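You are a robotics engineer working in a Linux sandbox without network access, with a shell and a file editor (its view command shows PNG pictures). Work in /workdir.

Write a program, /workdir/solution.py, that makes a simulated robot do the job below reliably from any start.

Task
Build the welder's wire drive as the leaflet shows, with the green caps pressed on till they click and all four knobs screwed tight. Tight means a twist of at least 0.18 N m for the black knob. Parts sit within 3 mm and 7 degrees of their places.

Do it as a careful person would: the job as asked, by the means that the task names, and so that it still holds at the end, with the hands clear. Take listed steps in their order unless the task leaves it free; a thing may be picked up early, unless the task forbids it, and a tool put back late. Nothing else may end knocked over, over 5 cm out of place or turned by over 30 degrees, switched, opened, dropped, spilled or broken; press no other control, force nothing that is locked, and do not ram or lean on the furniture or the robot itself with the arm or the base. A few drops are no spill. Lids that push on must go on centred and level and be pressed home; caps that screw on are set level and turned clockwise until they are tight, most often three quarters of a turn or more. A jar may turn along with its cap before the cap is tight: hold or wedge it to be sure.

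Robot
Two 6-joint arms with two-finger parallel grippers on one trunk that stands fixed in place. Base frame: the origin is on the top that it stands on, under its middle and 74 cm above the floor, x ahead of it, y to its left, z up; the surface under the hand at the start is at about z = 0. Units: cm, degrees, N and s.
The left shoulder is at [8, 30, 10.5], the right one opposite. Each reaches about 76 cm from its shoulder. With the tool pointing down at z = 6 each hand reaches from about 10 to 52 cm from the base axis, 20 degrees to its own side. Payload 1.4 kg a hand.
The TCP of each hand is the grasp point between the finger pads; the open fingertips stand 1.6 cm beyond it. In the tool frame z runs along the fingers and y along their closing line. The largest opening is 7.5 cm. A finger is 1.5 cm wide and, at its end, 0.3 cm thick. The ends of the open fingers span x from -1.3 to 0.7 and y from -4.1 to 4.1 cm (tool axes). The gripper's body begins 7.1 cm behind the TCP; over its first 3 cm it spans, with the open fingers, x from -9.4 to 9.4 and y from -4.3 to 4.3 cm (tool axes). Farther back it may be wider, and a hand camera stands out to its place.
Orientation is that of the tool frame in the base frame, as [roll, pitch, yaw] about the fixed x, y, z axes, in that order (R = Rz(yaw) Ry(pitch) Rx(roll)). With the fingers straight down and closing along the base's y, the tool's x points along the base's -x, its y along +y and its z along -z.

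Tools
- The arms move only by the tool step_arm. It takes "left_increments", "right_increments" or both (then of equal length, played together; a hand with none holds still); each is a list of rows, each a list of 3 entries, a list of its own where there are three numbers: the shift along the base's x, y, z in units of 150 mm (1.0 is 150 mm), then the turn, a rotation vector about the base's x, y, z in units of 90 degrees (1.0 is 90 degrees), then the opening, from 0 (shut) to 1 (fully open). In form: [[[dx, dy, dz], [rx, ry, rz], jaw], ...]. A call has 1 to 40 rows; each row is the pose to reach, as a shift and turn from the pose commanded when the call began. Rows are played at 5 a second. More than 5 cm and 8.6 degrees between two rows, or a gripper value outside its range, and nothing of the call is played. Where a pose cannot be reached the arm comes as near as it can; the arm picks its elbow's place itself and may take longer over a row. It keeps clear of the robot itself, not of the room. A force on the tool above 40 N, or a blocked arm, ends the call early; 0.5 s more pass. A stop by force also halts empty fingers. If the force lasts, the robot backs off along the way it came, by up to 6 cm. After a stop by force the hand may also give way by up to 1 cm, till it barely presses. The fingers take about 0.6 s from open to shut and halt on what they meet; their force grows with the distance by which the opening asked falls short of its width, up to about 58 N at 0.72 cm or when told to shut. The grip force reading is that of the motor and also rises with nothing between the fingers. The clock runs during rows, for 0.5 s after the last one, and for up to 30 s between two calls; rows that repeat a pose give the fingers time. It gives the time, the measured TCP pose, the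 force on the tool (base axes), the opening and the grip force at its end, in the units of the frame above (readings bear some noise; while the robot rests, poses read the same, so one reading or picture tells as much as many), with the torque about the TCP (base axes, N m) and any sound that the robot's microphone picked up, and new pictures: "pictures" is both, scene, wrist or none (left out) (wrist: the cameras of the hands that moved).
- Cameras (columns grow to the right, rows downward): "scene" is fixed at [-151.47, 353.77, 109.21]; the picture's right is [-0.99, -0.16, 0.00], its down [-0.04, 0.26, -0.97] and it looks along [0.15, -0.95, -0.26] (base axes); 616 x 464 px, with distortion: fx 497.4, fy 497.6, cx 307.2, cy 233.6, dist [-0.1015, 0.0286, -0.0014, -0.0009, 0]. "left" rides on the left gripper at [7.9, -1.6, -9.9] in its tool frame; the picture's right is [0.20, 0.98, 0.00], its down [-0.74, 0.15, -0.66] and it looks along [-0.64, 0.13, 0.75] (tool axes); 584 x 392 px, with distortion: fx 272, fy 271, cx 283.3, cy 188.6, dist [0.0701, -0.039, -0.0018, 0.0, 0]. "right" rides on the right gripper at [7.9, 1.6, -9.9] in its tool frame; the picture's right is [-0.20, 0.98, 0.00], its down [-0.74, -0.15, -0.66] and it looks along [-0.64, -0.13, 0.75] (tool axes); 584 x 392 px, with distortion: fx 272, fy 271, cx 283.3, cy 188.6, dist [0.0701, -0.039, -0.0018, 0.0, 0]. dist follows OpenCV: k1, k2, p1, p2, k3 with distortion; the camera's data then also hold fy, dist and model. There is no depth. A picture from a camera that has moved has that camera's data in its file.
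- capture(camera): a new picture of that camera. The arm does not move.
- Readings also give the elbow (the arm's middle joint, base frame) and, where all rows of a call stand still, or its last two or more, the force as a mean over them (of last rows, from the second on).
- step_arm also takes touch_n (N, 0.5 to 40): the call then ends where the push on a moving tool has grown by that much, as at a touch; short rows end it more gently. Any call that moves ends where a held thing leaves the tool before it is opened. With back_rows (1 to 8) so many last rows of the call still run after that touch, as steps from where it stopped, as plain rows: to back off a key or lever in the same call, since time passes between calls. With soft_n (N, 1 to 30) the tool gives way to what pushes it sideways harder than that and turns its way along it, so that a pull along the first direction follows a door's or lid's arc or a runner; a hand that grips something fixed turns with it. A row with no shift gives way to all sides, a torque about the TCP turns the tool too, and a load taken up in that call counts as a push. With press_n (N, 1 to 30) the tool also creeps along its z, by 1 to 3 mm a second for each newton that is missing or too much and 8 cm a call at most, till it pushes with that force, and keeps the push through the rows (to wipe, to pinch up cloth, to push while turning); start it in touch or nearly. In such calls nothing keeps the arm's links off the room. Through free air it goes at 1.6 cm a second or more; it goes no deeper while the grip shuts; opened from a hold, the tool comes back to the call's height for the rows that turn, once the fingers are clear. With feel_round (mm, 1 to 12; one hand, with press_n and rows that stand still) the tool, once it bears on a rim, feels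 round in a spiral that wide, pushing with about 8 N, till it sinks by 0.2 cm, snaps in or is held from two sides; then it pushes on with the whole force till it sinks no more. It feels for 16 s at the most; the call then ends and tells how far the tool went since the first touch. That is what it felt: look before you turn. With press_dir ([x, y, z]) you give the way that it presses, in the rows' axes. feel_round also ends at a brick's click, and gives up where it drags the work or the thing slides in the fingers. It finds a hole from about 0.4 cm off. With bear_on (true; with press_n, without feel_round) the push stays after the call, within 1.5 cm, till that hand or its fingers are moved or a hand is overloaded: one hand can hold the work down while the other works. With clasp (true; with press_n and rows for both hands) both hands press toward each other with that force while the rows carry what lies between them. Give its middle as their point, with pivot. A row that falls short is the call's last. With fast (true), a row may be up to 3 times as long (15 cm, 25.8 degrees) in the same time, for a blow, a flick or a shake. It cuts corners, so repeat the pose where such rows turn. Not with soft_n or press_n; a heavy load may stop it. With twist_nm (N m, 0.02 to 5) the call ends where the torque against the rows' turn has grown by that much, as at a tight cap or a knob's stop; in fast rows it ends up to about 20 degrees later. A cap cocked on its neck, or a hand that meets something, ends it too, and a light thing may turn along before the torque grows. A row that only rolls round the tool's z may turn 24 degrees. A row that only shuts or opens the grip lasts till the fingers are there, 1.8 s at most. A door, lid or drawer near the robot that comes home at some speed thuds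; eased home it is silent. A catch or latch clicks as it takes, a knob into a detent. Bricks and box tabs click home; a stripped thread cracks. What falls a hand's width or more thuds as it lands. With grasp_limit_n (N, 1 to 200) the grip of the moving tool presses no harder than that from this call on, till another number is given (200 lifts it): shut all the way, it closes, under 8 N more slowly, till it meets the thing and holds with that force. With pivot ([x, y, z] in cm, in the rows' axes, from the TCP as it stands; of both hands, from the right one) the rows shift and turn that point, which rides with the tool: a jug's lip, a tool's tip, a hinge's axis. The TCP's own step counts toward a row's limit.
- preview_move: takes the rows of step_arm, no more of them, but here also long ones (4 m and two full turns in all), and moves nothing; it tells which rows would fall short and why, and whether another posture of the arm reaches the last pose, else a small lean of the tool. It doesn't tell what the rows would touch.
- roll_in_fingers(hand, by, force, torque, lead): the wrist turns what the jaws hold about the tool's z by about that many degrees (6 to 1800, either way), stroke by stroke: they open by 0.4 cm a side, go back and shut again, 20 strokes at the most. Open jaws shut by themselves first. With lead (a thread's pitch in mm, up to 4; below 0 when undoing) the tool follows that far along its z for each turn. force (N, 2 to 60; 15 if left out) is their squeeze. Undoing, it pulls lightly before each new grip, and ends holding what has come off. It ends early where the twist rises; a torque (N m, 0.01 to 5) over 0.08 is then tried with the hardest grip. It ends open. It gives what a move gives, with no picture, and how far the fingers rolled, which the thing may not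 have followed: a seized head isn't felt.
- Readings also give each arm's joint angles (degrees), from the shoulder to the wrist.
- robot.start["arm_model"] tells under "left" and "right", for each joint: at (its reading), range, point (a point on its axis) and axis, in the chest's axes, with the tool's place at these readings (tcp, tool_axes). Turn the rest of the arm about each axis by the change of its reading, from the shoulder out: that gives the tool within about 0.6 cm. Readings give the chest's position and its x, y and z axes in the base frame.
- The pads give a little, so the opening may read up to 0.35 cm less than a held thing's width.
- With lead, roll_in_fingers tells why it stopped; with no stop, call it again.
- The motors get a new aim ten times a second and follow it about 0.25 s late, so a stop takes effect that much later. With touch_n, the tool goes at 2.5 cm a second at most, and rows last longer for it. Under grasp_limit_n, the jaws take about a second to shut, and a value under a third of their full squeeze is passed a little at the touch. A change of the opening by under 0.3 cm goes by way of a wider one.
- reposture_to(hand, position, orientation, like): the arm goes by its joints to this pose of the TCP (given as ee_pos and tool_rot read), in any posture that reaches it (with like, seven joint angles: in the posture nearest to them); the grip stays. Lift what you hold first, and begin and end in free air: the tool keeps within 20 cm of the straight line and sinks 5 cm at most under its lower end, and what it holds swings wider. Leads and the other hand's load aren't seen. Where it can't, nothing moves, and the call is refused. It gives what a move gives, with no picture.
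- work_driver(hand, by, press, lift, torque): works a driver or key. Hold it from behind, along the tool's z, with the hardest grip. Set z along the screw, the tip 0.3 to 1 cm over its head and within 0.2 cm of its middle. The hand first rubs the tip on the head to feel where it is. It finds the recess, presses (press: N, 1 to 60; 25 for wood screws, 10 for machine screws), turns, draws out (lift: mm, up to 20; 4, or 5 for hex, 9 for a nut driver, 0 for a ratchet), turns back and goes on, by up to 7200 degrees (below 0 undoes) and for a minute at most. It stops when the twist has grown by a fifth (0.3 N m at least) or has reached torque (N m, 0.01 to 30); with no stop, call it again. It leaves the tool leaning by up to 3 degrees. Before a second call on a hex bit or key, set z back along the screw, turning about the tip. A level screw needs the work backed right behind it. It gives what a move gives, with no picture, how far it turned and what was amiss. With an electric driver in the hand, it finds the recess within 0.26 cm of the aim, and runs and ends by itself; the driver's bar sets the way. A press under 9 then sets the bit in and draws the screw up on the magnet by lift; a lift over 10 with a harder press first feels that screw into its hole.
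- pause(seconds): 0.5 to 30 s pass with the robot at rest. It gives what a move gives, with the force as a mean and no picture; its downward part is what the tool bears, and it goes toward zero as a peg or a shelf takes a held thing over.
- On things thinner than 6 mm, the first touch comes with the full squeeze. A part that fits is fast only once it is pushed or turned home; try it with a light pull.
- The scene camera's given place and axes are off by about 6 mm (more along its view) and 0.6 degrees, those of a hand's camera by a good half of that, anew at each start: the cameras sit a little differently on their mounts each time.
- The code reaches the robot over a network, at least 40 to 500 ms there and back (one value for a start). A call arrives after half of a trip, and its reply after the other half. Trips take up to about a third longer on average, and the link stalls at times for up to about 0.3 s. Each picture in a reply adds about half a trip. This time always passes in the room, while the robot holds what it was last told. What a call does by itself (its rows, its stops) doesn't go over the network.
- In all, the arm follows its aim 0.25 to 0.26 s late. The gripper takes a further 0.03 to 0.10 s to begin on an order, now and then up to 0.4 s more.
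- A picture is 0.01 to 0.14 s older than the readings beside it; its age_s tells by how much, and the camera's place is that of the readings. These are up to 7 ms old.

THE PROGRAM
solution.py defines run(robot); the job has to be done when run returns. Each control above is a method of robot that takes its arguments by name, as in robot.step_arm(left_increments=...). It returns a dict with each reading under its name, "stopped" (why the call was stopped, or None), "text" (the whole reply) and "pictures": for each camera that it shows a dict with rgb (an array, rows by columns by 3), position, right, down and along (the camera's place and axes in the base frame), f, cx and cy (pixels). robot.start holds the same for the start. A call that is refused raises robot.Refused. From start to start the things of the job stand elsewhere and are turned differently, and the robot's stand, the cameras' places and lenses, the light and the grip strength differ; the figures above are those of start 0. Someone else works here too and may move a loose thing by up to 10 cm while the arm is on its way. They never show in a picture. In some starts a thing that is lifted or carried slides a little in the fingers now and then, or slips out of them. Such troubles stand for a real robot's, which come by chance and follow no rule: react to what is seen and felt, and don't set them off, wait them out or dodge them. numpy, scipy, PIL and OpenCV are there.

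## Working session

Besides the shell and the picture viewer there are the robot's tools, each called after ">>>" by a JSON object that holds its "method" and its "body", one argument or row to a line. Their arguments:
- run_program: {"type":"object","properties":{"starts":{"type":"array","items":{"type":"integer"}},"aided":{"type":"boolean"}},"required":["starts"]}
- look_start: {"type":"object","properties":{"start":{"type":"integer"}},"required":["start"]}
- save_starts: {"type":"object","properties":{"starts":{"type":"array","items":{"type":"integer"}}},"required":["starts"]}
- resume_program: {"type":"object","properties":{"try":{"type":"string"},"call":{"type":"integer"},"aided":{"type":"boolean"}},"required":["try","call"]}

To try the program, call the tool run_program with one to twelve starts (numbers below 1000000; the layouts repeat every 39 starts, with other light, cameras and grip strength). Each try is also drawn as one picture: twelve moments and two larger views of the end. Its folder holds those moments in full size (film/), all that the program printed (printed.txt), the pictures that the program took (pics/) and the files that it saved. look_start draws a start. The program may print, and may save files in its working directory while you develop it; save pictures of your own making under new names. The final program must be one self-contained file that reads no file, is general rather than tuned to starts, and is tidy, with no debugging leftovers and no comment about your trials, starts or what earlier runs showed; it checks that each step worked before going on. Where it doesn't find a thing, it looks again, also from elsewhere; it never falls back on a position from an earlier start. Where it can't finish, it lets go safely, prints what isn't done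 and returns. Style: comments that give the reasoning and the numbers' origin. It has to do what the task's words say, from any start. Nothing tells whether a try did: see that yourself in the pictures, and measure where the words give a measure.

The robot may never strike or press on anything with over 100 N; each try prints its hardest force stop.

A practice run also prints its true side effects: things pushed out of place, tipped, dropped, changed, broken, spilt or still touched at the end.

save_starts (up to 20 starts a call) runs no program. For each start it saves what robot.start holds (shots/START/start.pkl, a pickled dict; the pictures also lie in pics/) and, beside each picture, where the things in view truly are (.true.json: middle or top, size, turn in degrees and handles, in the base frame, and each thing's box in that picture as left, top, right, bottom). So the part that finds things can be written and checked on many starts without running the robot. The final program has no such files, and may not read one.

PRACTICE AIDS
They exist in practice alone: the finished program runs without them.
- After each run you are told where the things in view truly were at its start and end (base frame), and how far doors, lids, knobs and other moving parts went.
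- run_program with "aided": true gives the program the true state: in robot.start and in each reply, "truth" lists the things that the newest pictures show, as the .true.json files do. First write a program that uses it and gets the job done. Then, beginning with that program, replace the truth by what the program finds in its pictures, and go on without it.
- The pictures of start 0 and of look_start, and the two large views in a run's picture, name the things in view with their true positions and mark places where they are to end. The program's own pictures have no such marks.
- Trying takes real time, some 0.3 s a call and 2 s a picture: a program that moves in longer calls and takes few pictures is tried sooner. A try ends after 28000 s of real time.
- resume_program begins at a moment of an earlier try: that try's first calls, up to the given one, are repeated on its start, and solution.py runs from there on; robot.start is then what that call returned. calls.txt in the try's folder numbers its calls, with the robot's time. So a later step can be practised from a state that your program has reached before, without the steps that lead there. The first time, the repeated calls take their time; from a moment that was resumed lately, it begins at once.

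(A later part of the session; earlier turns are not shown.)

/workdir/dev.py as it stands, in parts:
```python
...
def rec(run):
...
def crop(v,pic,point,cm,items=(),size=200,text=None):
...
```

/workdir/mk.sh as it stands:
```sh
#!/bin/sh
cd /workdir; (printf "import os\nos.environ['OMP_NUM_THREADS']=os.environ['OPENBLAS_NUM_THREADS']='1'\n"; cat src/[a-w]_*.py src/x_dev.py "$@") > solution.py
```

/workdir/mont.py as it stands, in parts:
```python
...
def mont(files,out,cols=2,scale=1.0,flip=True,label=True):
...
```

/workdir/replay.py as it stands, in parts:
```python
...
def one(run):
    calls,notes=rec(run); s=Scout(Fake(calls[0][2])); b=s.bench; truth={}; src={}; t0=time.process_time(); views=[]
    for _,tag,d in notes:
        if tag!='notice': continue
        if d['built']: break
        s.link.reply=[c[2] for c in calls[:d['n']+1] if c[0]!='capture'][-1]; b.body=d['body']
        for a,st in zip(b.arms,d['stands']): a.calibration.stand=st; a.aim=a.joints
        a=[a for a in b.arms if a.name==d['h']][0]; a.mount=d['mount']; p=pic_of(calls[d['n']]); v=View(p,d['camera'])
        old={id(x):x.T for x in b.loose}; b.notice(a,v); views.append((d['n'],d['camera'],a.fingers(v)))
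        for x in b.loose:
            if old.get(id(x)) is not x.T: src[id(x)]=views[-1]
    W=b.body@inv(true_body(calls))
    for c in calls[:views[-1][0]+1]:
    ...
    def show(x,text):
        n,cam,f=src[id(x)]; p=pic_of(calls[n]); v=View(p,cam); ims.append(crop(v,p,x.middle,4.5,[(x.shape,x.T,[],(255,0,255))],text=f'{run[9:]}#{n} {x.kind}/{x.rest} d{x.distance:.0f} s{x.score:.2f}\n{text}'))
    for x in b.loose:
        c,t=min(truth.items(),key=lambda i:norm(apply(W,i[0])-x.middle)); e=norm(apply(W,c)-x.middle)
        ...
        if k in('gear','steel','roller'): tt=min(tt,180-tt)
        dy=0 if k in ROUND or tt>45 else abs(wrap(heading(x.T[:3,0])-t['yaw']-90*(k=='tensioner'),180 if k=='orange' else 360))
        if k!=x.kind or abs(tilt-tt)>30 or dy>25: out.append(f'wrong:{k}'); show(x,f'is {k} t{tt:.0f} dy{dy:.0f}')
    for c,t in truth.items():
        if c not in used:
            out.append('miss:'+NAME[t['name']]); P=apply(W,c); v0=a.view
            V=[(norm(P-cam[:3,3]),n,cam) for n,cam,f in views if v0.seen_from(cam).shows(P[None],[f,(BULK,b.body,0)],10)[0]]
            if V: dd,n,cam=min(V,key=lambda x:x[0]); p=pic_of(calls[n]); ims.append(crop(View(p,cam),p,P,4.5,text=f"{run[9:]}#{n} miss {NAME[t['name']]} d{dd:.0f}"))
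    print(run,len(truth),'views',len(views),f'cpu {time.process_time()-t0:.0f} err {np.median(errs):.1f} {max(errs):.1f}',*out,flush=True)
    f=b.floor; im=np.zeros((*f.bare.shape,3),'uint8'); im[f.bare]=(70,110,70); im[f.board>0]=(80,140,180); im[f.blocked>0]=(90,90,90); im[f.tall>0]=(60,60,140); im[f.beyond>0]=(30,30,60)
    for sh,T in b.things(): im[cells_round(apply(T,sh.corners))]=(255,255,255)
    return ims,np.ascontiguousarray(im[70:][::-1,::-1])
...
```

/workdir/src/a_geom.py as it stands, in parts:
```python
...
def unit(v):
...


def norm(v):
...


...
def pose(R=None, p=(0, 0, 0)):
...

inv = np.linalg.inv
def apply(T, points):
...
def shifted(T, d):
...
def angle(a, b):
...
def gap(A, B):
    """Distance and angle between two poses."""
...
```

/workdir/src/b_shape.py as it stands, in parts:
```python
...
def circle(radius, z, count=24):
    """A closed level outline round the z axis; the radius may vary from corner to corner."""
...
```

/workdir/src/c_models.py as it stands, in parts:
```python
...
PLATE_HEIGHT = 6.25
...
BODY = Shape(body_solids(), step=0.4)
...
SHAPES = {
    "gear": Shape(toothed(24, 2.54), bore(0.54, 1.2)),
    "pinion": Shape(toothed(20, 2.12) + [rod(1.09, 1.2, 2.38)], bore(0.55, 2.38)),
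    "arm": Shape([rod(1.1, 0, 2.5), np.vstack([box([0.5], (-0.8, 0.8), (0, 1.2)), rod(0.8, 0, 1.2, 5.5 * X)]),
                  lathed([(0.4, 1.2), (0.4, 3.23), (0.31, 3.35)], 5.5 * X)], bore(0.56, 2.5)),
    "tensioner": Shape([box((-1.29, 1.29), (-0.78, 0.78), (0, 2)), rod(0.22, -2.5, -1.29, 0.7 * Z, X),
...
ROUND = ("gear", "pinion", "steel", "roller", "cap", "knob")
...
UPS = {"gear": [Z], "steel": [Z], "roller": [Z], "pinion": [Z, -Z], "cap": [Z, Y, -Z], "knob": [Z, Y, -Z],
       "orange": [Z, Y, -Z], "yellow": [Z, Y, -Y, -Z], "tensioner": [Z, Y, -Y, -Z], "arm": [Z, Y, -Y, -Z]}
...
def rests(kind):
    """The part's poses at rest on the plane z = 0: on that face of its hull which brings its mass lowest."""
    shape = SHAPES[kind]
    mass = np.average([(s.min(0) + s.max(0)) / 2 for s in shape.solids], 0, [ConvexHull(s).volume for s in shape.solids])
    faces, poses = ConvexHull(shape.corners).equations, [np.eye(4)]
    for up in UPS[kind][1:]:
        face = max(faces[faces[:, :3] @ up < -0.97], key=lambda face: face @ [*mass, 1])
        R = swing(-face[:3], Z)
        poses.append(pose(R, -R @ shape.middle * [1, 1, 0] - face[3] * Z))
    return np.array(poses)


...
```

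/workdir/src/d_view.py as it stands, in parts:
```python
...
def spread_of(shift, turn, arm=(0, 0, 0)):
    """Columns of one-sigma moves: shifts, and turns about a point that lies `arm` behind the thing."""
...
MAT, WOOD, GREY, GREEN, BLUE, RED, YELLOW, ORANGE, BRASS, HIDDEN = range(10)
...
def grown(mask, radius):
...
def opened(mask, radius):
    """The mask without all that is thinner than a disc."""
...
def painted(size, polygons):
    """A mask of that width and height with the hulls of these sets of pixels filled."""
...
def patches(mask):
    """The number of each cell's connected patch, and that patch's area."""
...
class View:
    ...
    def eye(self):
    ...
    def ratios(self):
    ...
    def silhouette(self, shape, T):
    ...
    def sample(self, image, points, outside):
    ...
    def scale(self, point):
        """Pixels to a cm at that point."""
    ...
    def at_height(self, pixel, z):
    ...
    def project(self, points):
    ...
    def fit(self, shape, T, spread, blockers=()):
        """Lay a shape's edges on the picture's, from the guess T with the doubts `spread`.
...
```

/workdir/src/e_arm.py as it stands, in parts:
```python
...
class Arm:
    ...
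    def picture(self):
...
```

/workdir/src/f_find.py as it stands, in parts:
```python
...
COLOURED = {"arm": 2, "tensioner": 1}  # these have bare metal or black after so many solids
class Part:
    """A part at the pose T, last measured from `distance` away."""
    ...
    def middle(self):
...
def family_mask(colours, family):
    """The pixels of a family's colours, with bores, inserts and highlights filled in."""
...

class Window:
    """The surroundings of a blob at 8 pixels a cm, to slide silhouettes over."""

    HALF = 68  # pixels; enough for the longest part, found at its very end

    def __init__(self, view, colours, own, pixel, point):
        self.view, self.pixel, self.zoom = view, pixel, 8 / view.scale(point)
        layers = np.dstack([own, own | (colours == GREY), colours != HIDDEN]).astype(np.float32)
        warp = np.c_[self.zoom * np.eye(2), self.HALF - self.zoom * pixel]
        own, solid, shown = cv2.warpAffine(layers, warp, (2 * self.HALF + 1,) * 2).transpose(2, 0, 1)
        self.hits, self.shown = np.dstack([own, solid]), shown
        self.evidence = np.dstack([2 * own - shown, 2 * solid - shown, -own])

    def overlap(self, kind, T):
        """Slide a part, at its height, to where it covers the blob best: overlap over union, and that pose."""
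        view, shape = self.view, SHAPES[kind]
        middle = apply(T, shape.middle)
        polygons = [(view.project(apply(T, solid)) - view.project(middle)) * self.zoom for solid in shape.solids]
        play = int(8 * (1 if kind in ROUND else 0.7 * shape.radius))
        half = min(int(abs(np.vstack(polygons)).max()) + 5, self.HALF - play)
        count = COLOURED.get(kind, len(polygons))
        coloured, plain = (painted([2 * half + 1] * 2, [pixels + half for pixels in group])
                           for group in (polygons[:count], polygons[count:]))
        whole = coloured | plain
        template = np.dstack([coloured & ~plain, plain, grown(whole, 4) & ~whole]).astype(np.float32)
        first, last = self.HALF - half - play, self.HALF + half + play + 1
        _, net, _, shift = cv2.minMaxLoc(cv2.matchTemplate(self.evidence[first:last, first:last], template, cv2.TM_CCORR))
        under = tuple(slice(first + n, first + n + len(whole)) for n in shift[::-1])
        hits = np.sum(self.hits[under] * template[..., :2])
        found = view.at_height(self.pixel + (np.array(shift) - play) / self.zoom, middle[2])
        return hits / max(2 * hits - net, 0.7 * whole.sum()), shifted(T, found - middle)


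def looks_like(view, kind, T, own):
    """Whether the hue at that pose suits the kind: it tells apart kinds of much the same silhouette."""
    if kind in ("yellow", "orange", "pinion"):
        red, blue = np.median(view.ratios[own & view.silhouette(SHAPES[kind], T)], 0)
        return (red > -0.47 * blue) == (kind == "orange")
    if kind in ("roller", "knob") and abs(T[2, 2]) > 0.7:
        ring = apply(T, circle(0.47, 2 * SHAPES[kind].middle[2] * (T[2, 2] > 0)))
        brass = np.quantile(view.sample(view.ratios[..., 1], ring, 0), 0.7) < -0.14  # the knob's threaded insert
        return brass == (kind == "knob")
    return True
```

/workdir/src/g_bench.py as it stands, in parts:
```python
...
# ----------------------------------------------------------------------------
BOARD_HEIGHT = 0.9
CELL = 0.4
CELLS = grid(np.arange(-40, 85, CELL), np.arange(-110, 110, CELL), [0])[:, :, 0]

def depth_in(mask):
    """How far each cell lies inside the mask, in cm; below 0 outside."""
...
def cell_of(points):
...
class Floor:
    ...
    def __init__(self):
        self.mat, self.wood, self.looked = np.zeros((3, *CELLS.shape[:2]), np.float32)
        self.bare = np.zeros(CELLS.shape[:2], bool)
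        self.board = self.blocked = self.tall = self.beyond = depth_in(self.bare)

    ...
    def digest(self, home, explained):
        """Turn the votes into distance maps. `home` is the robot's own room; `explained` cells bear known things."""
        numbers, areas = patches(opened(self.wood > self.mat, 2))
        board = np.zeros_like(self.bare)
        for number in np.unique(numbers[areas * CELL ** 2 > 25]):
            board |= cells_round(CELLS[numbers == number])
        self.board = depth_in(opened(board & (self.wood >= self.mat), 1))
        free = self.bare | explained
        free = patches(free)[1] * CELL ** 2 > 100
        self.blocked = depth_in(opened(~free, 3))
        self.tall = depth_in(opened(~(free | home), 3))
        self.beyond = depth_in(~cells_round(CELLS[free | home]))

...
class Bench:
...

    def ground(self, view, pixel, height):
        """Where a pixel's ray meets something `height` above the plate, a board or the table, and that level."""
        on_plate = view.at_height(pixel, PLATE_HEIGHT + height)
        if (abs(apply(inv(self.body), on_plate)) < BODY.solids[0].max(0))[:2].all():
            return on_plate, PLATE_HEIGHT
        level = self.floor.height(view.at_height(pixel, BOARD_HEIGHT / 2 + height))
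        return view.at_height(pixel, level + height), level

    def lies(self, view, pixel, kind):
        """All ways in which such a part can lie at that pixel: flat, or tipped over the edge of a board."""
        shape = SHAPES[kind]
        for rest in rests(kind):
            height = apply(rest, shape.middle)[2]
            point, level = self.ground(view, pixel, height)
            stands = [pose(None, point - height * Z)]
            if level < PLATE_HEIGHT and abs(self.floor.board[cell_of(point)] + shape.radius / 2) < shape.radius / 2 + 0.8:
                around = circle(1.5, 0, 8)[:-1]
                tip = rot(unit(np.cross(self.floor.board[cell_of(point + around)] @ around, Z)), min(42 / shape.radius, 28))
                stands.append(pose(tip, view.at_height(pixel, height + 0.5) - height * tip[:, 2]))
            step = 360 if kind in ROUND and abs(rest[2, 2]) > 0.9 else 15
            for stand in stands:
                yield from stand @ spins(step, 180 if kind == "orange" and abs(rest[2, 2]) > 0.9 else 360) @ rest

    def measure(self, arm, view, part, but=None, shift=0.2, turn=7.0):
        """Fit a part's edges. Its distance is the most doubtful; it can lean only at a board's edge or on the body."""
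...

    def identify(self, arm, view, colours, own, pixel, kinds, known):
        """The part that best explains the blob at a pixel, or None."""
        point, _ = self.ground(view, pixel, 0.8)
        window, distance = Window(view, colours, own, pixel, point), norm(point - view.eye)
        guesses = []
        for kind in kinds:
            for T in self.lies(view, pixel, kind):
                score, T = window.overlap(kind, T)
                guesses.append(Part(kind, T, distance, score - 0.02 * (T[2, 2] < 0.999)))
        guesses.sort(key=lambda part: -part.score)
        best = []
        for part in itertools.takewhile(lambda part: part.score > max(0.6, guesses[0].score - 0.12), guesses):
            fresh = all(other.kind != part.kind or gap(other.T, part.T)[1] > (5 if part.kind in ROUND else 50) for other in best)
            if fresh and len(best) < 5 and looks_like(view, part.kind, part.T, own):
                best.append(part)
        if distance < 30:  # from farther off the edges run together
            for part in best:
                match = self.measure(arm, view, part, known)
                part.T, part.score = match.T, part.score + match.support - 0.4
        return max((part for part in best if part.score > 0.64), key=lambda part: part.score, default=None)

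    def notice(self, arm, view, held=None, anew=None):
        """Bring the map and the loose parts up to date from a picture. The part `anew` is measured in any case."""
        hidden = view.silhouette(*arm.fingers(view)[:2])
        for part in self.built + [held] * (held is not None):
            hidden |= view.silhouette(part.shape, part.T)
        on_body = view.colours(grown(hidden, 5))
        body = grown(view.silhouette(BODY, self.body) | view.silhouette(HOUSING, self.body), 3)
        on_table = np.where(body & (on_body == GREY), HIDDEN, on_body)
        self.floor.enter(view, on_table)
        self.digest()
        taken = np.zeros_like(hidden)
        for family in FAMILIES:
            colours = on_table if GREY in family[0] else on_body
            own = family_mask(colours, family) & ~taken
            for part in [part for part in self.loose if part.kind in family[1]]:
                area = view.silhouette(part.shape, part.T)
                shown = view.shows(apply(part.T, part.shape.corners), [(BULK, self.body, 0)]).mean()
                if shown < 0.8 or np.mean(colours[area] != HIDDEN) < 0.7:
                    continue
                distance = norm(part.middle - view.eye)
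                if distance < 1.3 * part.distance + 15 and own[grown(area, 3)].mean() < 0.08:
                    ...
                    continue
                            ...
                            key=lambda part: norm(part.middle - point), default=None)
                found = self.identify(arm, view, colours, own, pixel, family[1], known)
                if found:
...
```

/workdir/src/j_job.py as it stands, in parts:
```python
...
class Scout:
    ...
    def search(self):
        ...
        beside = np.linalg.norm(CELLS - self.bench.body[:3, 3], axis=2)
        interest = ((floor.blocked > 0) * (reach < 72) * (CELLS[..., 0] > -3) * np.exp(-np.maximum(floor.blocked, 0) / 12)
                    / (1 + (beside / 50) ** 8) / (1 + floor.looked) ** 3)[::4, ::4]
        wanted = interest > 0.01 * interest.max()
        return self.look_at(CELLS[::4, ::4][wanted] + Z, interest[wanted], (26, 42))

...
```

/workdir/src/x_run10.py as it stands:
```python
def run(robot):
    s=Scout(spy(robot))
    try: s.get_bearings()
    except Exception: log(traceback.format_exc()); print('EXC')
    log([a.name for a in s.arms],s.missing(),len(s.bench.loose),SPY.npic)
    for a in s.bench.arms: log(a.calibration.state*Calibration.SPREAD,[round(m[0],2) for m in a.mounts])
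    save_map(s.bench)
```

View /workdir/pics/m.png

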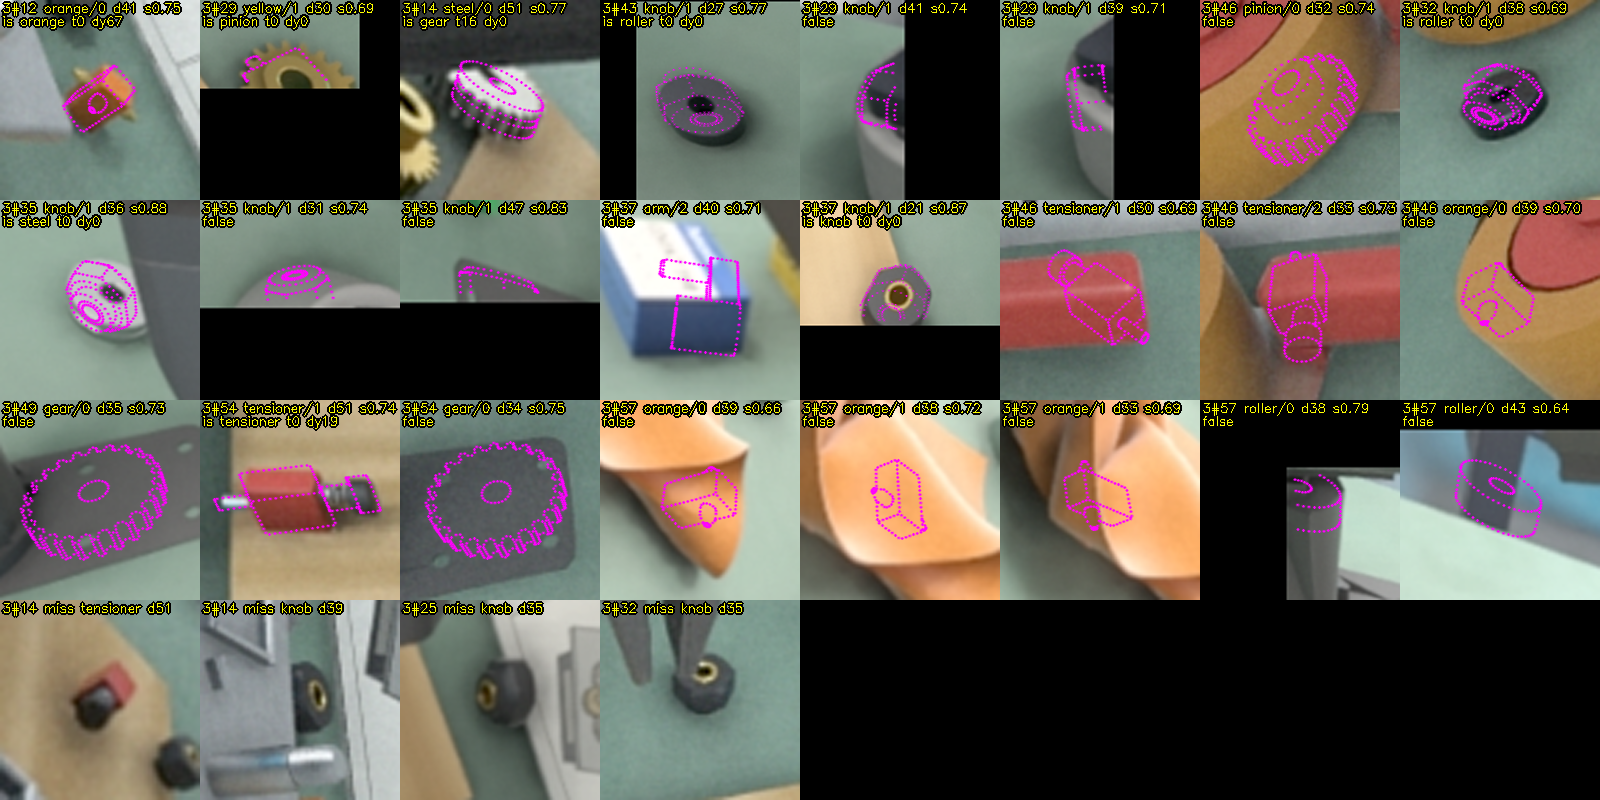

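View /workdir/pics/maps.png

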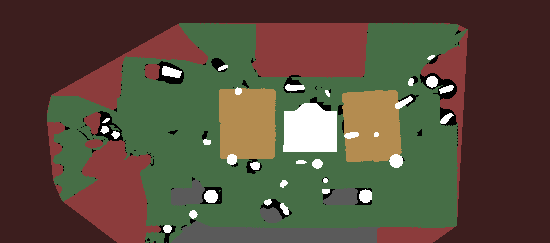

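```bash
cd /workdir && python - <<'EOF'
s=open('src/f_find.py').read()
s=s.replace("2 * solid - shown, -own])","2 * solid - shown, -2 * own])")
s=s.replace("return hits / max(2 * hits - net, 0.7 * whole.sum()), shifted(T, found - middle)","unseen = np.sum((1 - self.shown[under]) * template.sum(2))\n        return hits / (2 * hits - net + unseen), shifted(T, found - middle)")
s=s.replace('''def looks_like(view, kind, T, own):
    """Whether the hue at that pose suits the kind: it tells apart kinds of much the same silhouette."""
    if kind in ("yellow", "orange", "pinion"):
        red, blue = np.median(view.ratios[own & view.silhouette(SHAPES[kind], T)], 0)
        return (red > -0.47 * blue) == (kind == "orange")
    if kind in ("roller", "knob") and abs(T[2, 2]) > 0.7:
        ring = apply(T, circle(0.47, 2 * SHAPES[kind].middle[2] * (T[2, 2] > 0)))
        brass = np.quantile(view.sample(view.ratios[..., 1], ring, 0), 0.7) < -0.14  # the knob's threaded insert
        return brass == (kind == "knob")
    return True
''','''def likely_kinds(view, colours, kinds, pixel, half):
    """Narrow a family down by the tint within `half` pixels of a blob's middle."""
    inner = painted(view.size, [pixel + circle(0.85 * half, 0)[:, :2]])
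    red, blue = view.ratios[inner].T
    if "orange" in kinds:
        return ["orange"] if np.median(red) > -0.47 * np.median(blue) else ["yellow", "pinion"]
    if "knob" in kinds and (colours <= WOOD).any():
        table = np.median((view.rgb[..., 1] / np.where(colours == WOOD, 1.25, 1))[colours <= WOOD])
        light = np.median(view.rgb[inner]) / table
        insert = np.mean(blue < np.median(blue) - 0.15) > 0.03  # only the knobs have a brass thread
        return ["gear"] * int(light > 0.9) + ["steel"] * int(light > 0.55) + ["knob", "roller"][:1 if insert else 2] * int(light < 0.95)
    return kinds
''')
open('src/f_find.py','w').write(s)
s=open('src/g_bench.py').read()
s=s.replace(" and looks_like(view, part.kind, part.T, own)","")
s=s.replace('''        if distance < 30:  # from farther off the edges run together
            for part in best:
                match = self.measure(arm, view, part, known)
                part.T, part.score = match.T, part.score + match.support - 0.4
        return max((part for part in best if part.score > 0.64)''','''        for part in best:
            match = self.measure(arm, view, part, known)
            part.T, part.score = match.T, part.score + 2 * match.support
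            part.dbg = match.support
        return max((part for part in best if part.score > 1.1)''')
s=s.replace("pixel, family[1], known)","pixel, likely_kinds(view, colours, family[1], pixel, half), known)")
open('src/g_bench.py','w').write(s)
s=open('replay.py').read()
s=s.replace("s{x.score:.2f}\\n{text}","s{x.score:.2f}\\n{x.dbg:.2f} {text}").replace("*out,flush","'s',np.sort([x.score for x in b.loose])[:4],*out,flush")
open('replay.py','w').write(s)
EOF
python -c "
import replay,cProfile,pstats,resource
cProfile.run('replay.one(\"010_start3\")','/tmp/p'); pstats.Stats('/tmp/p').sort_stats('cumtime').print_stats('workdir',22); print(resource.getrusage(0).ru_maxrss)" | cut -c1-150 | grep -v '^$'
```

```text
010_start3 20 views 16 cpu 14 err 0.5 1.9 s [1.11 1.25 1.3  1.4 ] wrong:orange wrong:roller wrong:roller false:knob false:arm wrong:knob wrong:cap mis
Wed Dec 23 12:16:02 2026    /tmp/p
         2645052 function calls (2645038 primitive calls) in 14.701 seconds
   Ordered by: cumulative time
   List reduced from 480 to 120 due to restriction <'workdir'>
   List reduced from 120 to 22 due to restriction <22>
   ncalls  tottime  percall  cumtime  percall filename:lineno(function)
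        1    0.024    0.024   14.699   14.699 /workdir/replay.py:4(one)
       16    0.030    0.002   13.958    0.872 /workdir/src/g_bench.py:172(notice)
       96    0.055    0.001   11.441    0.119 /workdir/src/g_bench.py:151(identify)
     4573    0.505    0.000    9.369    0.002 /workdir/src/f_find.py:86(overlap)
       76    0.103    0.001    1.526    0.020 /workdir/src/d_view.py:160(fit)
       74    0.002    0.000    1.440    0.019 /workdir/src/g_bench.py:144(measure)
    60866    1.014    0.000    1.415    0.000 /workdir/src/d_view.py:106(distort)
    31870    0.369    0.000    1.384    0.000 /workdir/src/d_view.py:114(project)
     6977    0.034    0.000    0.912    0.000 /workdir/src/d_view.py:102(at_height)
     7249    0.130    0.000    0.896    0.000 /workdir/src/d_view.py:119(rays)
       32    0.004    0.000    0.762    0.024 /workdir/src/g_bench.py:91(digest)
       32    0.110    0.003    0.725    0.023 /workdir/src/g_bench.py:48(digest)
      235    0.010    0.000    0.649    0.003 /workdir/src/d_view.py:134(outline)
      480    0.034    0.000    0.563    0.001 /workdir/src/d_view.py:125(shows)
     9956    0.115    0.000    0.499    0.000 /workdir/src/d_view.py:37(painted)
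     2976    0.172    0.000    0.480    0.000 /workdir/src/b_shape.py:71(hides)
      802    0.011    0.000    0.368    0.000 /workdir/src/g_bench.py:121(ground)
     4740    0.016    0.000    0.335    0.000 /workdir/src/g_bench.py:129(lies)
     5154    0.034    0.000    0.324    0.000 /workdir/src/d_view.py:28(grown)
    13719    0.035    0.000    0.311    0.000 /workdir/src/f_find.py:94(<genexpr>)
      304    0.014    0.000    0.300    0.001 /workdir/src/d_view.py:186(merit)
       80    0.023    0.000    0.285    0.004 /workdir/src/f_find.py:61(thick_points)
186856
```

```bash
cd /workdir && python - <<'EOF'
s=open('src/f_find.py').read()
a=s.index('class Window'); b=s.index('def likely_kinds')
s=s[:a]+'''class Blob:
    """A blob with its surroundings at 8 pixels a cm, to lay silhouettes on."""

    HALF = 64  # pixels; enough for the longest part

    def __init__(self, view, colours, own, pixel, reach, point):
        numbers, _ = patches(own & painted(view.size, [pixel + circle(reach, 0)[:, :2]]))
        self.pixel = np.argwhere(numbers == numbers[int(pixel[1]), int(pixel[0])]).mean(0)[::-1]
        self.view, self.zoom = view, 8 / view.scale(point)
        layers = np.dstack([own, own | (colours == GREY), colours != HIDDEN]).astype(np.float32)
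        warp = np.c_[self.zoom * np.eye(2), self.HALF - self.zoom * self.pixel]
        self.layers = cv2.warpAffine(layers, warp, (2 * self.HALF + 1,) * 2)

    def overlap(self, kind, T):
        """Shift a part, at its height, onto the blob's centroid. Gives overlap over union, and that pose."""
        view, shape = self.view, SHAPES[kind]
        pixels = np.clip((view.project(apply(T, shape.corners)) - self.pixel) * self.zoom, -self.HALF, self.HALF)
        half = int(abs(pixels).max()) + 5
        polygons = np.split(pixels + half, np.cumsum([len(solid) for solid in shape.solids[:-1]]))
        count, size = COLOURED.get(kind, len(polygons)), (2 * half + 1,) * 2
        plain = painted(size, polygons[count:])
        coloured = painted(size, polygons[:count])
        # The plain solids hide the coloured ones if they are on the camera's side.
        if T[:3, 0] @ (view.eye - T[:3, 3]) > 0 and (coloured & ~plain).any():
            coloured &= ~plain
        whole, offset = coloured | plain, half - np.argwhere(coloured).mean(0)[::-1]
        own, solid, shown = cv2.getRectSubPix(self.layers, size, tuple(self.HALF - offset)).transpose(2, 0, 1)
        rim = grown(whole, 4) & ~whole
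        union = whole.sum() + 2 * own[rim].sum() + 0.5 * (1 - shown[rim]).sum()
        return (own[coloured].sum() + solid[plain & ~coloured].sum()) / union, self.pixel + offset / self.zoom


'''.replace("Shift a part, at its height, onto the blob's centroid. Gives overlap over union, and that pose.","Overlap over union of a part laid on the blob's centroid, and the pixel that its middle then has.")+s[b:]
open('src/f_find.py','w').write(s)
s=open('src/g_bench.py').read()
a=s.index('    def identify'); b=s.index('    def notice')
s=s[:a]+'''    def identify(self, arm, blob, kinds, known):
        """The part that best explains a blob, or None. Silhouettes make a short list; edges decide."""
        view, best = blob.view, []
        guesses = [(*blob.overlap(kind, T), kind, T) for kind in kinds for T in self.lies(view, blob.pixel, kind)]
        guesses.sort(key=lambda guess: -guess[0])
        for score, pixel, kind, T in itertools.takewhile(lambda guess: guess[0] > max(0.5, guesses[0][0] - 0.15), guesses):
            part = Part(kind, T, score=score)
            rivals = [other for other in best if other.kind == kind and other.rest == part.rest]
            if len(rivals) < 2 + (kind in ("orange", "yellow")) and all(gap(other.T, T)[1] > 35 or kind in ROUND for other in rivals):
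                part.T = shifted(T, view.at_height(pixel, part.middle[2]) - part.middle)
                best.append(part)
        for part in best:
            match = self.measure(arm, view, part, known)
            part.T, part.distance = match.T, norm(part.middle - view.eye)
            part.score += 2 * match.support - 0.08 * (part.rest > 0)  # most parts stand upright
            part.dbg = match.support
        return max((part for part in best if part.score > 1.25), key=lambda part: part.score, default=None)

'''+s[b:]
s=s.replace('''                found = self.identify(arm, view, colours, own, pixel, likely_kinds(view, colours, family[1], pixel, half), known)
''','''                # Grey parts are round, and may touch other grey things in the picture.
                blob = Blob(view, colours, own, pixel, half * (1.5 if GREY in family[0] else 9), point)
                found = self.identify(arm, blob, likely_kinds(view, colours, family[1], pixel, half), known)
''')
open('src/g_bench.py','w').write(s)
EOF
rm -f pics/m.png; python replay.py '010*'; ./mk.sh src/x_run10.py
```

```text
010_start3 20 views 16 cpu 9 err 0.5 1.9 s [1.38 1.41 1.62 1.75] wrong:roller miss:steel miss:arm miss:tensioner miss:arm miss:pinion miss:knob miss:knob miss:knob
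```

View /workdir/pics/m.png

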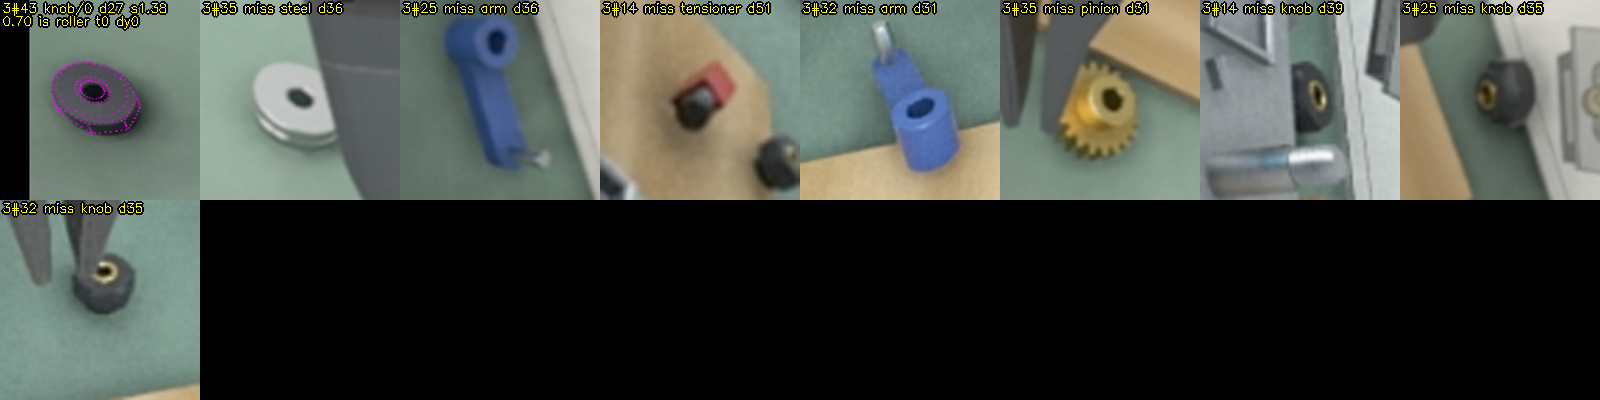

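```bash
cd /workdir && python - <<'EOF'
import replay,dev
from dev import *
old=Bench.identify
def idf(self,arm,blob,kinds,known):
    r=old(self,arm,blob,kinds,known)
    if 'arm' in kinds or 'tensioner' in kinds:
        g=sorted([(blob.overlap(k,T)[0]) for k in kinds for T in self.lies(blob.view,blob.pixel,k)])[::-1]; print(kinds,blob.view.at_height(blob.pixel,1),np.array(g[:3]),r and (r.score,r.dbg))
    return r
Bench.identify=idf
om=Bench.measure
def me(self,arm,view,part,*a):
    m=om(self,arm,view,part,*a)
    if part.kind=='arm': print('   ',part.rest,round(part.score,2),round(m.support,2))
    return m
Bench.measure=me
replay.one('010_start3')
for k in UPS: print(k,[(round(angle(r[2,:3],u)),round(r[2,3],2)) for r,u in zip(rests(k),UPS[k])])
EOF
```

```text
('arm',) [49.59 -7.69  1.  ] [0.48 0.46 0.39] None
('arm',) [49.59 -7.69  1.  ] [0.48 0.45 0.39] None
    0 0.55 0.23
('arm',) [49.38 -8.49  1.  ] [0.55 0.42 0.42] None
('arm',) [50.25 -6.6   1.  ] [0.37 0.35 0.3 ] None
('arm',) [49.86 -7.16  1.  ] [0.43 0.37 0.35] None
('arm',) [49.86 -7.16  1.  ] [0.43 0.37 0.35] None
('arm',) [49.86 -7.16  1.  ] [0.43 0.38 0.36] None
('arm',) [49.88 -7.54  1.  ] [0.37 0.35 0.34] None
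('arm',) [49.88 -7.54  1.  ] [0.37 0.36 0.35] None
('arm',) [49.97 -6.53  1.  ] [0.39 0.35 0.3 ] None
('arm',) [49.97 -6.53  1.  ] [0.38 0.35 0.3 ] None
('arm',) [49.15 -9.83  1.  ] [0.41 0.34 0.32] None
    3 0.56 0.33
    3 0.51 0.28
('arm',) [ 43.49 -50.86   1.  ] [0.56 0.53 0.51] None
('arm',) [54.65 39.62  1.  ] [0.45 0.45 0.44] None
('arm',) [54.65 39.62  1.  ] [0.44 0.44 0.44] None
('tensioner',) [ 32.35 -32.64   1.  ] [0.26 0.25 0.25] None
('tensioner',) [ 42.76 -68.48   1.  ] [0.47 0.47 0.47] None
('tensioner',) [ 42.76 -68.48   1.  ] [0.48 0.48 0.48] None
('tensioner',) [ 42.76 -68.48   1.  ] [0.49 0.49 0.48] None
('tensioner',) [ 31.78 -30.04   1.  ] [0.71 0.69 0.67] (np.float64(1.8155907273756204), 0.5547493060861154)
010_start3 20 views 16 cpu 8 err 0.5 1.9 s [1.38 1.41 1.62 1.75] wrong:roller miss:steel miss:arm miss:tensioner miss:arm miss:pinion miss:knob miss:knob miss:knob
gear [(0, np.float64(0.0))]
steel [(0, np.float64(0.0))]
roller [(0, np.float64(0.0))]
pinion [(0, np.float64(0.0)), (0, np.float64(2.38))]
cap [(0, np.float64(0.0)), (7, np.float64(0.78)), (0, np.float64(1.38))]
knob [(0, np.float64(0.0)), (13, np.float64(1.31)), (0, np.float64(1.8))]
orange [(0, np.float64(0.0)), (0, np.float64(0.57)), (0, np.float64(2.66))]
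yellow [(0, np.float64(0.0)), (0, np.float64(0.57)), (0, np.float64(0.57)), (0, np.float64(2.66))]
tensioner [(0, np.float64(0.0)), (0, np.float64(0.78)), (0, np.float64(0.78)), (0, np.float64(2.01))]
arm [(0, np.float64(0.0)), (3, np.float64(1.1)), (3, np.float64(1.1)), (8, np.float64(2.62))]
```

```bash
cd /workdir && rm -f pics/m.png; python - <<'EOF'
import replay,dev
from dev import *
old=Bench.identify; ims=[]
def idf(self,arm,blob,kinds,known):
    r=old(self,arm,blob,kinds,known)
    if 'arm' in kinds:
        v=blob.view; s,px,T=max([(*blob.overlap('arm',T),T) for T in self.lies(v,blob.pixel,'arm')],key=lambda g:g[0]); p=Part('arm',T); T=shifted(T,v.at_height(px,p.middle[2])-p.middle)
        ims.append(crop(v,{'rgb':v.rgb},p.middle,8,[(p.shape,T,[],(255,0,255))])); ims.append(cv2.resize((blob.layers*255).astype('uint8')[::-1,::-1],(200,200)))
    return r
Bench.identify=idf
replay.one('010_start3'); mont(ims[2:8]+ims[-6:-4],'pics/m.png',8,1,False)
EOF
```

```text
010_start3 20 views 16 cpu 8 err 0.5 1.9 s [1.38 1.41 1.62 1.75] wrong:roller miss:steel miss:arm miss:tensioner miss:arm miss:pinion miss:knob miss:knob miss:knob
```

View /workdir/pics/m.png

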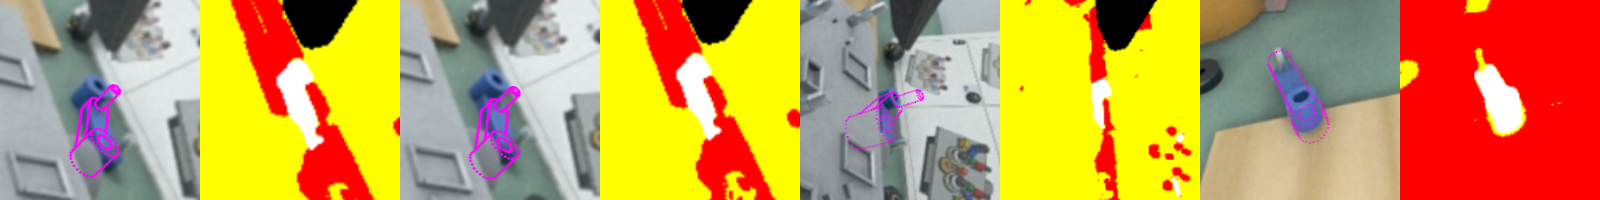

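```bash
cd /workdir && rm -f pics/m.png; python - <<'EOF'
import replay,dev
from dev import *
old=Bench.identify; ims=[]
def idf(self,arm,blob,kinds,known):
    r=old(self,arm,blob,kinds,known); v=blob.view
    if 'arm' in kinds and v.at_height(blob.pixel,1)[1]<-40:
        print(self.floor.board[cell_of(v.at_height(blob.pixel,1.7))],v.eye)
        for s,px,T in sorted([(*blob.overlap('arm',T),T) for T in self.lies(v,blob.pixel,'arm') if T[2,2]>.8],key=lambda g:-g[0])[:3]:
            p=Part('arm',T); T=shifted(T,v.at_height(px,p.middle[2])-p.middle); M=v.fit(p.shape,T,spread_of(.5,10)); print(s,T[:3,2],T[:3,3],M.support,M.T[:3,2],M.T[:3,3])
            for A in T,M.T: ims.append(crop(v,{'rgb':v.rgb},p.middle,5,[(p.shape,A,[],(255,0,255))]))
    return r
Bench.identify=idf
replay.one('010_start3'); mont(ims,'pics/m.png',6,1,False)
calls,_=rec('010_start3'); print([t for t in calls[0][2]['truth'] if 'arm' in t['name']])
EOF
```

```text
-0.6 [ 34.52 -32.02  25.75]
0.48067355353929897 [ 0.01 -0.18  0.98] [ 42.48 -47.06   0.53] 0.23339411591590703 [ 0.21 -0.08  0.97] [ 41.31 -47.44   0.51]
0.4727001238532061 [ 0.01 -0.18  0.98] [ 41.51 -47.34   0.53] 0.23096086158658166 [-0.08 -0.21  0.97] [ 42.23 -47.19   0.31]
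0.43907503570981954 [0. 0. 1.] [ 41.38 -47.25   0.  ] 0.2205133140831559 [-0.07 -0.2   0.98] [ 42.12 -47.01   0.58]
010_start3 20 views 16 cpu 7 err 0.5 1.9 s [1.38 1.41 1.62 1.75] wrong:roller miss:steel miss:arm miss:tensioner miss:arm miss:pinion miss:knob miss:knob miss:knob
[{'name': 'blue pressure arm', 'centre': [48.9, -8.7, 1.7], 'size': [7.4, 2.2, 3.3], 'yaw': -94.0, 'tilt': 0, 'foot_top_z': [0.0, 3.3]}, {'name': 'blue pressure arm', 'centre': [43.6, -51.3, 2.3], 'size': [7.4, 2.2, 3.3], 'yaw': -60.0, 'tilt': 11, 'foot_top_z': [-0.1, 4.6]}]
```

View /workdir/pics/m.png

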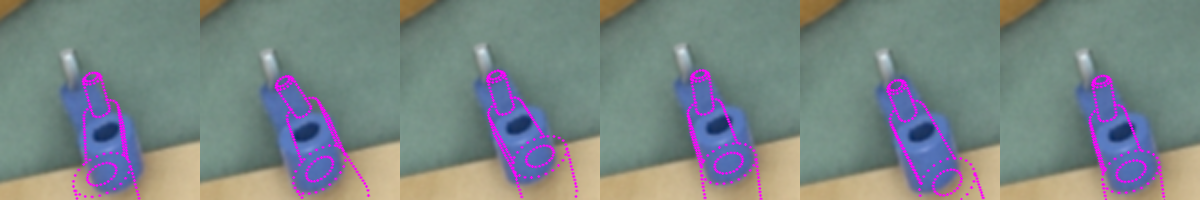

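```bash
cd /workdir && python - <<'EOF'
s=open('src/c_models.py').read()
s=s.replace("ConvexHull(shape.corners).equations, [np.eye(4)]","ConvexHull(shape.corners).equations, []").replace("for up in UPS[kind][1:]:","for up in UPS[kind]:")
open('src/c_models.py','w').write(s)
s=open('src/f_find.py').read()
s=s.replace('''        insert = np.mean(blue < np.median(blue) - 0.15) > 0.03  # only the knobs have a brass thread
''','').replace('["knob", "roller"][:1 if insert else 2] *','["knob", "roller"] *')
s+='''

def brassy(view, T):
    """Whether a knob at that pose shows its brass thread, which a black roller lacks."""
    facing = T[:3, 2] @ unit(view.eye - T[:3, 3])
    ring, around = (view.sample(view.ratios @ [1, -1], apply(T, circle(radius, 1.8 * (facing > 0))), 0) for radius in (0.47, 0.85))
    return np.median(ring) - np.median(around) > 0.15
'''
open('src/f_find.py','w').write(s)
s=open('src/g_bench.py').read()
a=s.index('    def ground'); b=s.index('            stands = [')
s=s[:a]+'''    def ground(self, view, pixel, height, on_plate=False):
        """Where a pixel's ray meets something `height` above the plate, or above a board or the table."""
        level = PLATE_HEIGHT + 0.3 if on_plate else self.floor.height(view.at_height(pixel, BOARD_HEIGHT / 2 + height))
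        return view.at_height(pixel, level + height)

    def lies(self, view, pixel, kind, on_plate):
        """All ways in which such a part can lie at that pixel: flat, or tipped over the edge of a board."""
        shape = SHAPES[kind]
        for rest in rests(kind):
            height = apply(rest, shape.middle)[2]
            point = self.ground(view, pixel, height, on_plate)
'''+s[b:]
s=s.replace("if level < PLATE_HEIGHT and abs(self","if abs(self")
s=s.replace("def identify(self, arm, blob, kinds, known):","def identify(self, arm, blob, kinds, known, on_plate):").replace("self.lies(view, blob.pixel, kind)]","self.lies(view, blob.pixel, kind, on_plate)]").replace("half), known)","half), known, on_plate)")
s=s.replace('''            part.dbg =''','''            if part.kind == "knob":
                part.score += 0.15 if brassy(view, part.T) else -0.3
            part.dbg =''')
s=s.replace('''            colours = on_table if GREY in family[0] else on_body
            own = family_mask(colours, family) & ~taken
''','''            own = family_mask(on_table, family) & ~taken
''').replace("np.mean(colours[area] != HIDDEN)","np.mean(on_body[area] != HIDDEN)")
a=s.index('                point, level = self.ground'); b=s.index('                    continue\n                known')
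s=s[:a]+'''                bare = np.mean(on_table[painted(view.size, [pixel + circle(2 * half + 6, 0)[:, :2]]) & ~own] <= WOOD)
                on_plate = bare < 0.25 and (abs(apply(inv(self.body), self.ground(view, pixel, 0.8, True))) < PLATE_REACH).all()
                point, colours = self.ground(view, pixel, 0.8, on_plate), on_body if on_plate else on_table
                if (taken[int(pixel[1]), int(pixel[0])] or norm(point - view.eye) > 52
                        or not 0.35 < half / view.scale(point) < 3.3 or bare < 0.25 and not on_plate):
'''+s[b:]
s=s.replace("BOARD_HEIGHT = 0.9\n","BOARD_HEIGHT = 0.9\nPLATE_REACH = BODY.corners.max(0)\n")
s=s.replace("        self.blocked = depth_in(opened(~free, 3))","        self.unknown = opened(~free, 1)\n        self.blocked = depth_in(opened(~free, 3))").replace("        self.bare = np.zeros(CELLS.shape[:2], bool)","        self.bare = np.zeros(CELLS.shape[:2], bool)\n        self.unknown = ~self.bare")
open('src/g_bench.py','w').write(s)
s=open('src/j_job.py').read()
s=s.replace('''        interest = ((floor.blocked > 0) * (reach < 72) * (CELLS[..., 0] > -3) * np.exp(-np.maximum(floor.blocked, 0) / 12)
                    / (1 + (beside / 50) ** 8) / (1 + floor.looked) ** 3)[::4, ::4]
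''','''        # A small patch that looks covered is likely a part which has so far shown badly.
        small = patches(floor.unknown)[1] * CELL ** 2 < 40
        interest = (floor.unknown * (reach < 72) * (CELLS[..., 0] > 0) * np.exp(-np.maximum(floor.blocked, 0) / 12)
                    / (1 + (beside / 50) ** 12) * np.where(small, 6 / (1 + floor.looked / 2) ** 3, (1 + floor.looked) ** -3))[::3, ::3]
''').replace("CELLS[::4, ::4]","CELLS[::3, ::3]")
open('src/j_job.py','w').write(s)
EOF
python replay.py '010*'; ./mk.sh src/x_run10.py
```

```text
010_start3 20 views 16 cpu 7 err 0.4 1.0 s [1.41 1.57 1.62 1.62] miss:steel miss:arm miss:tensioner miss:arm miss:pinion miss:knob miss:tensioner miss:knob miss:knob
```

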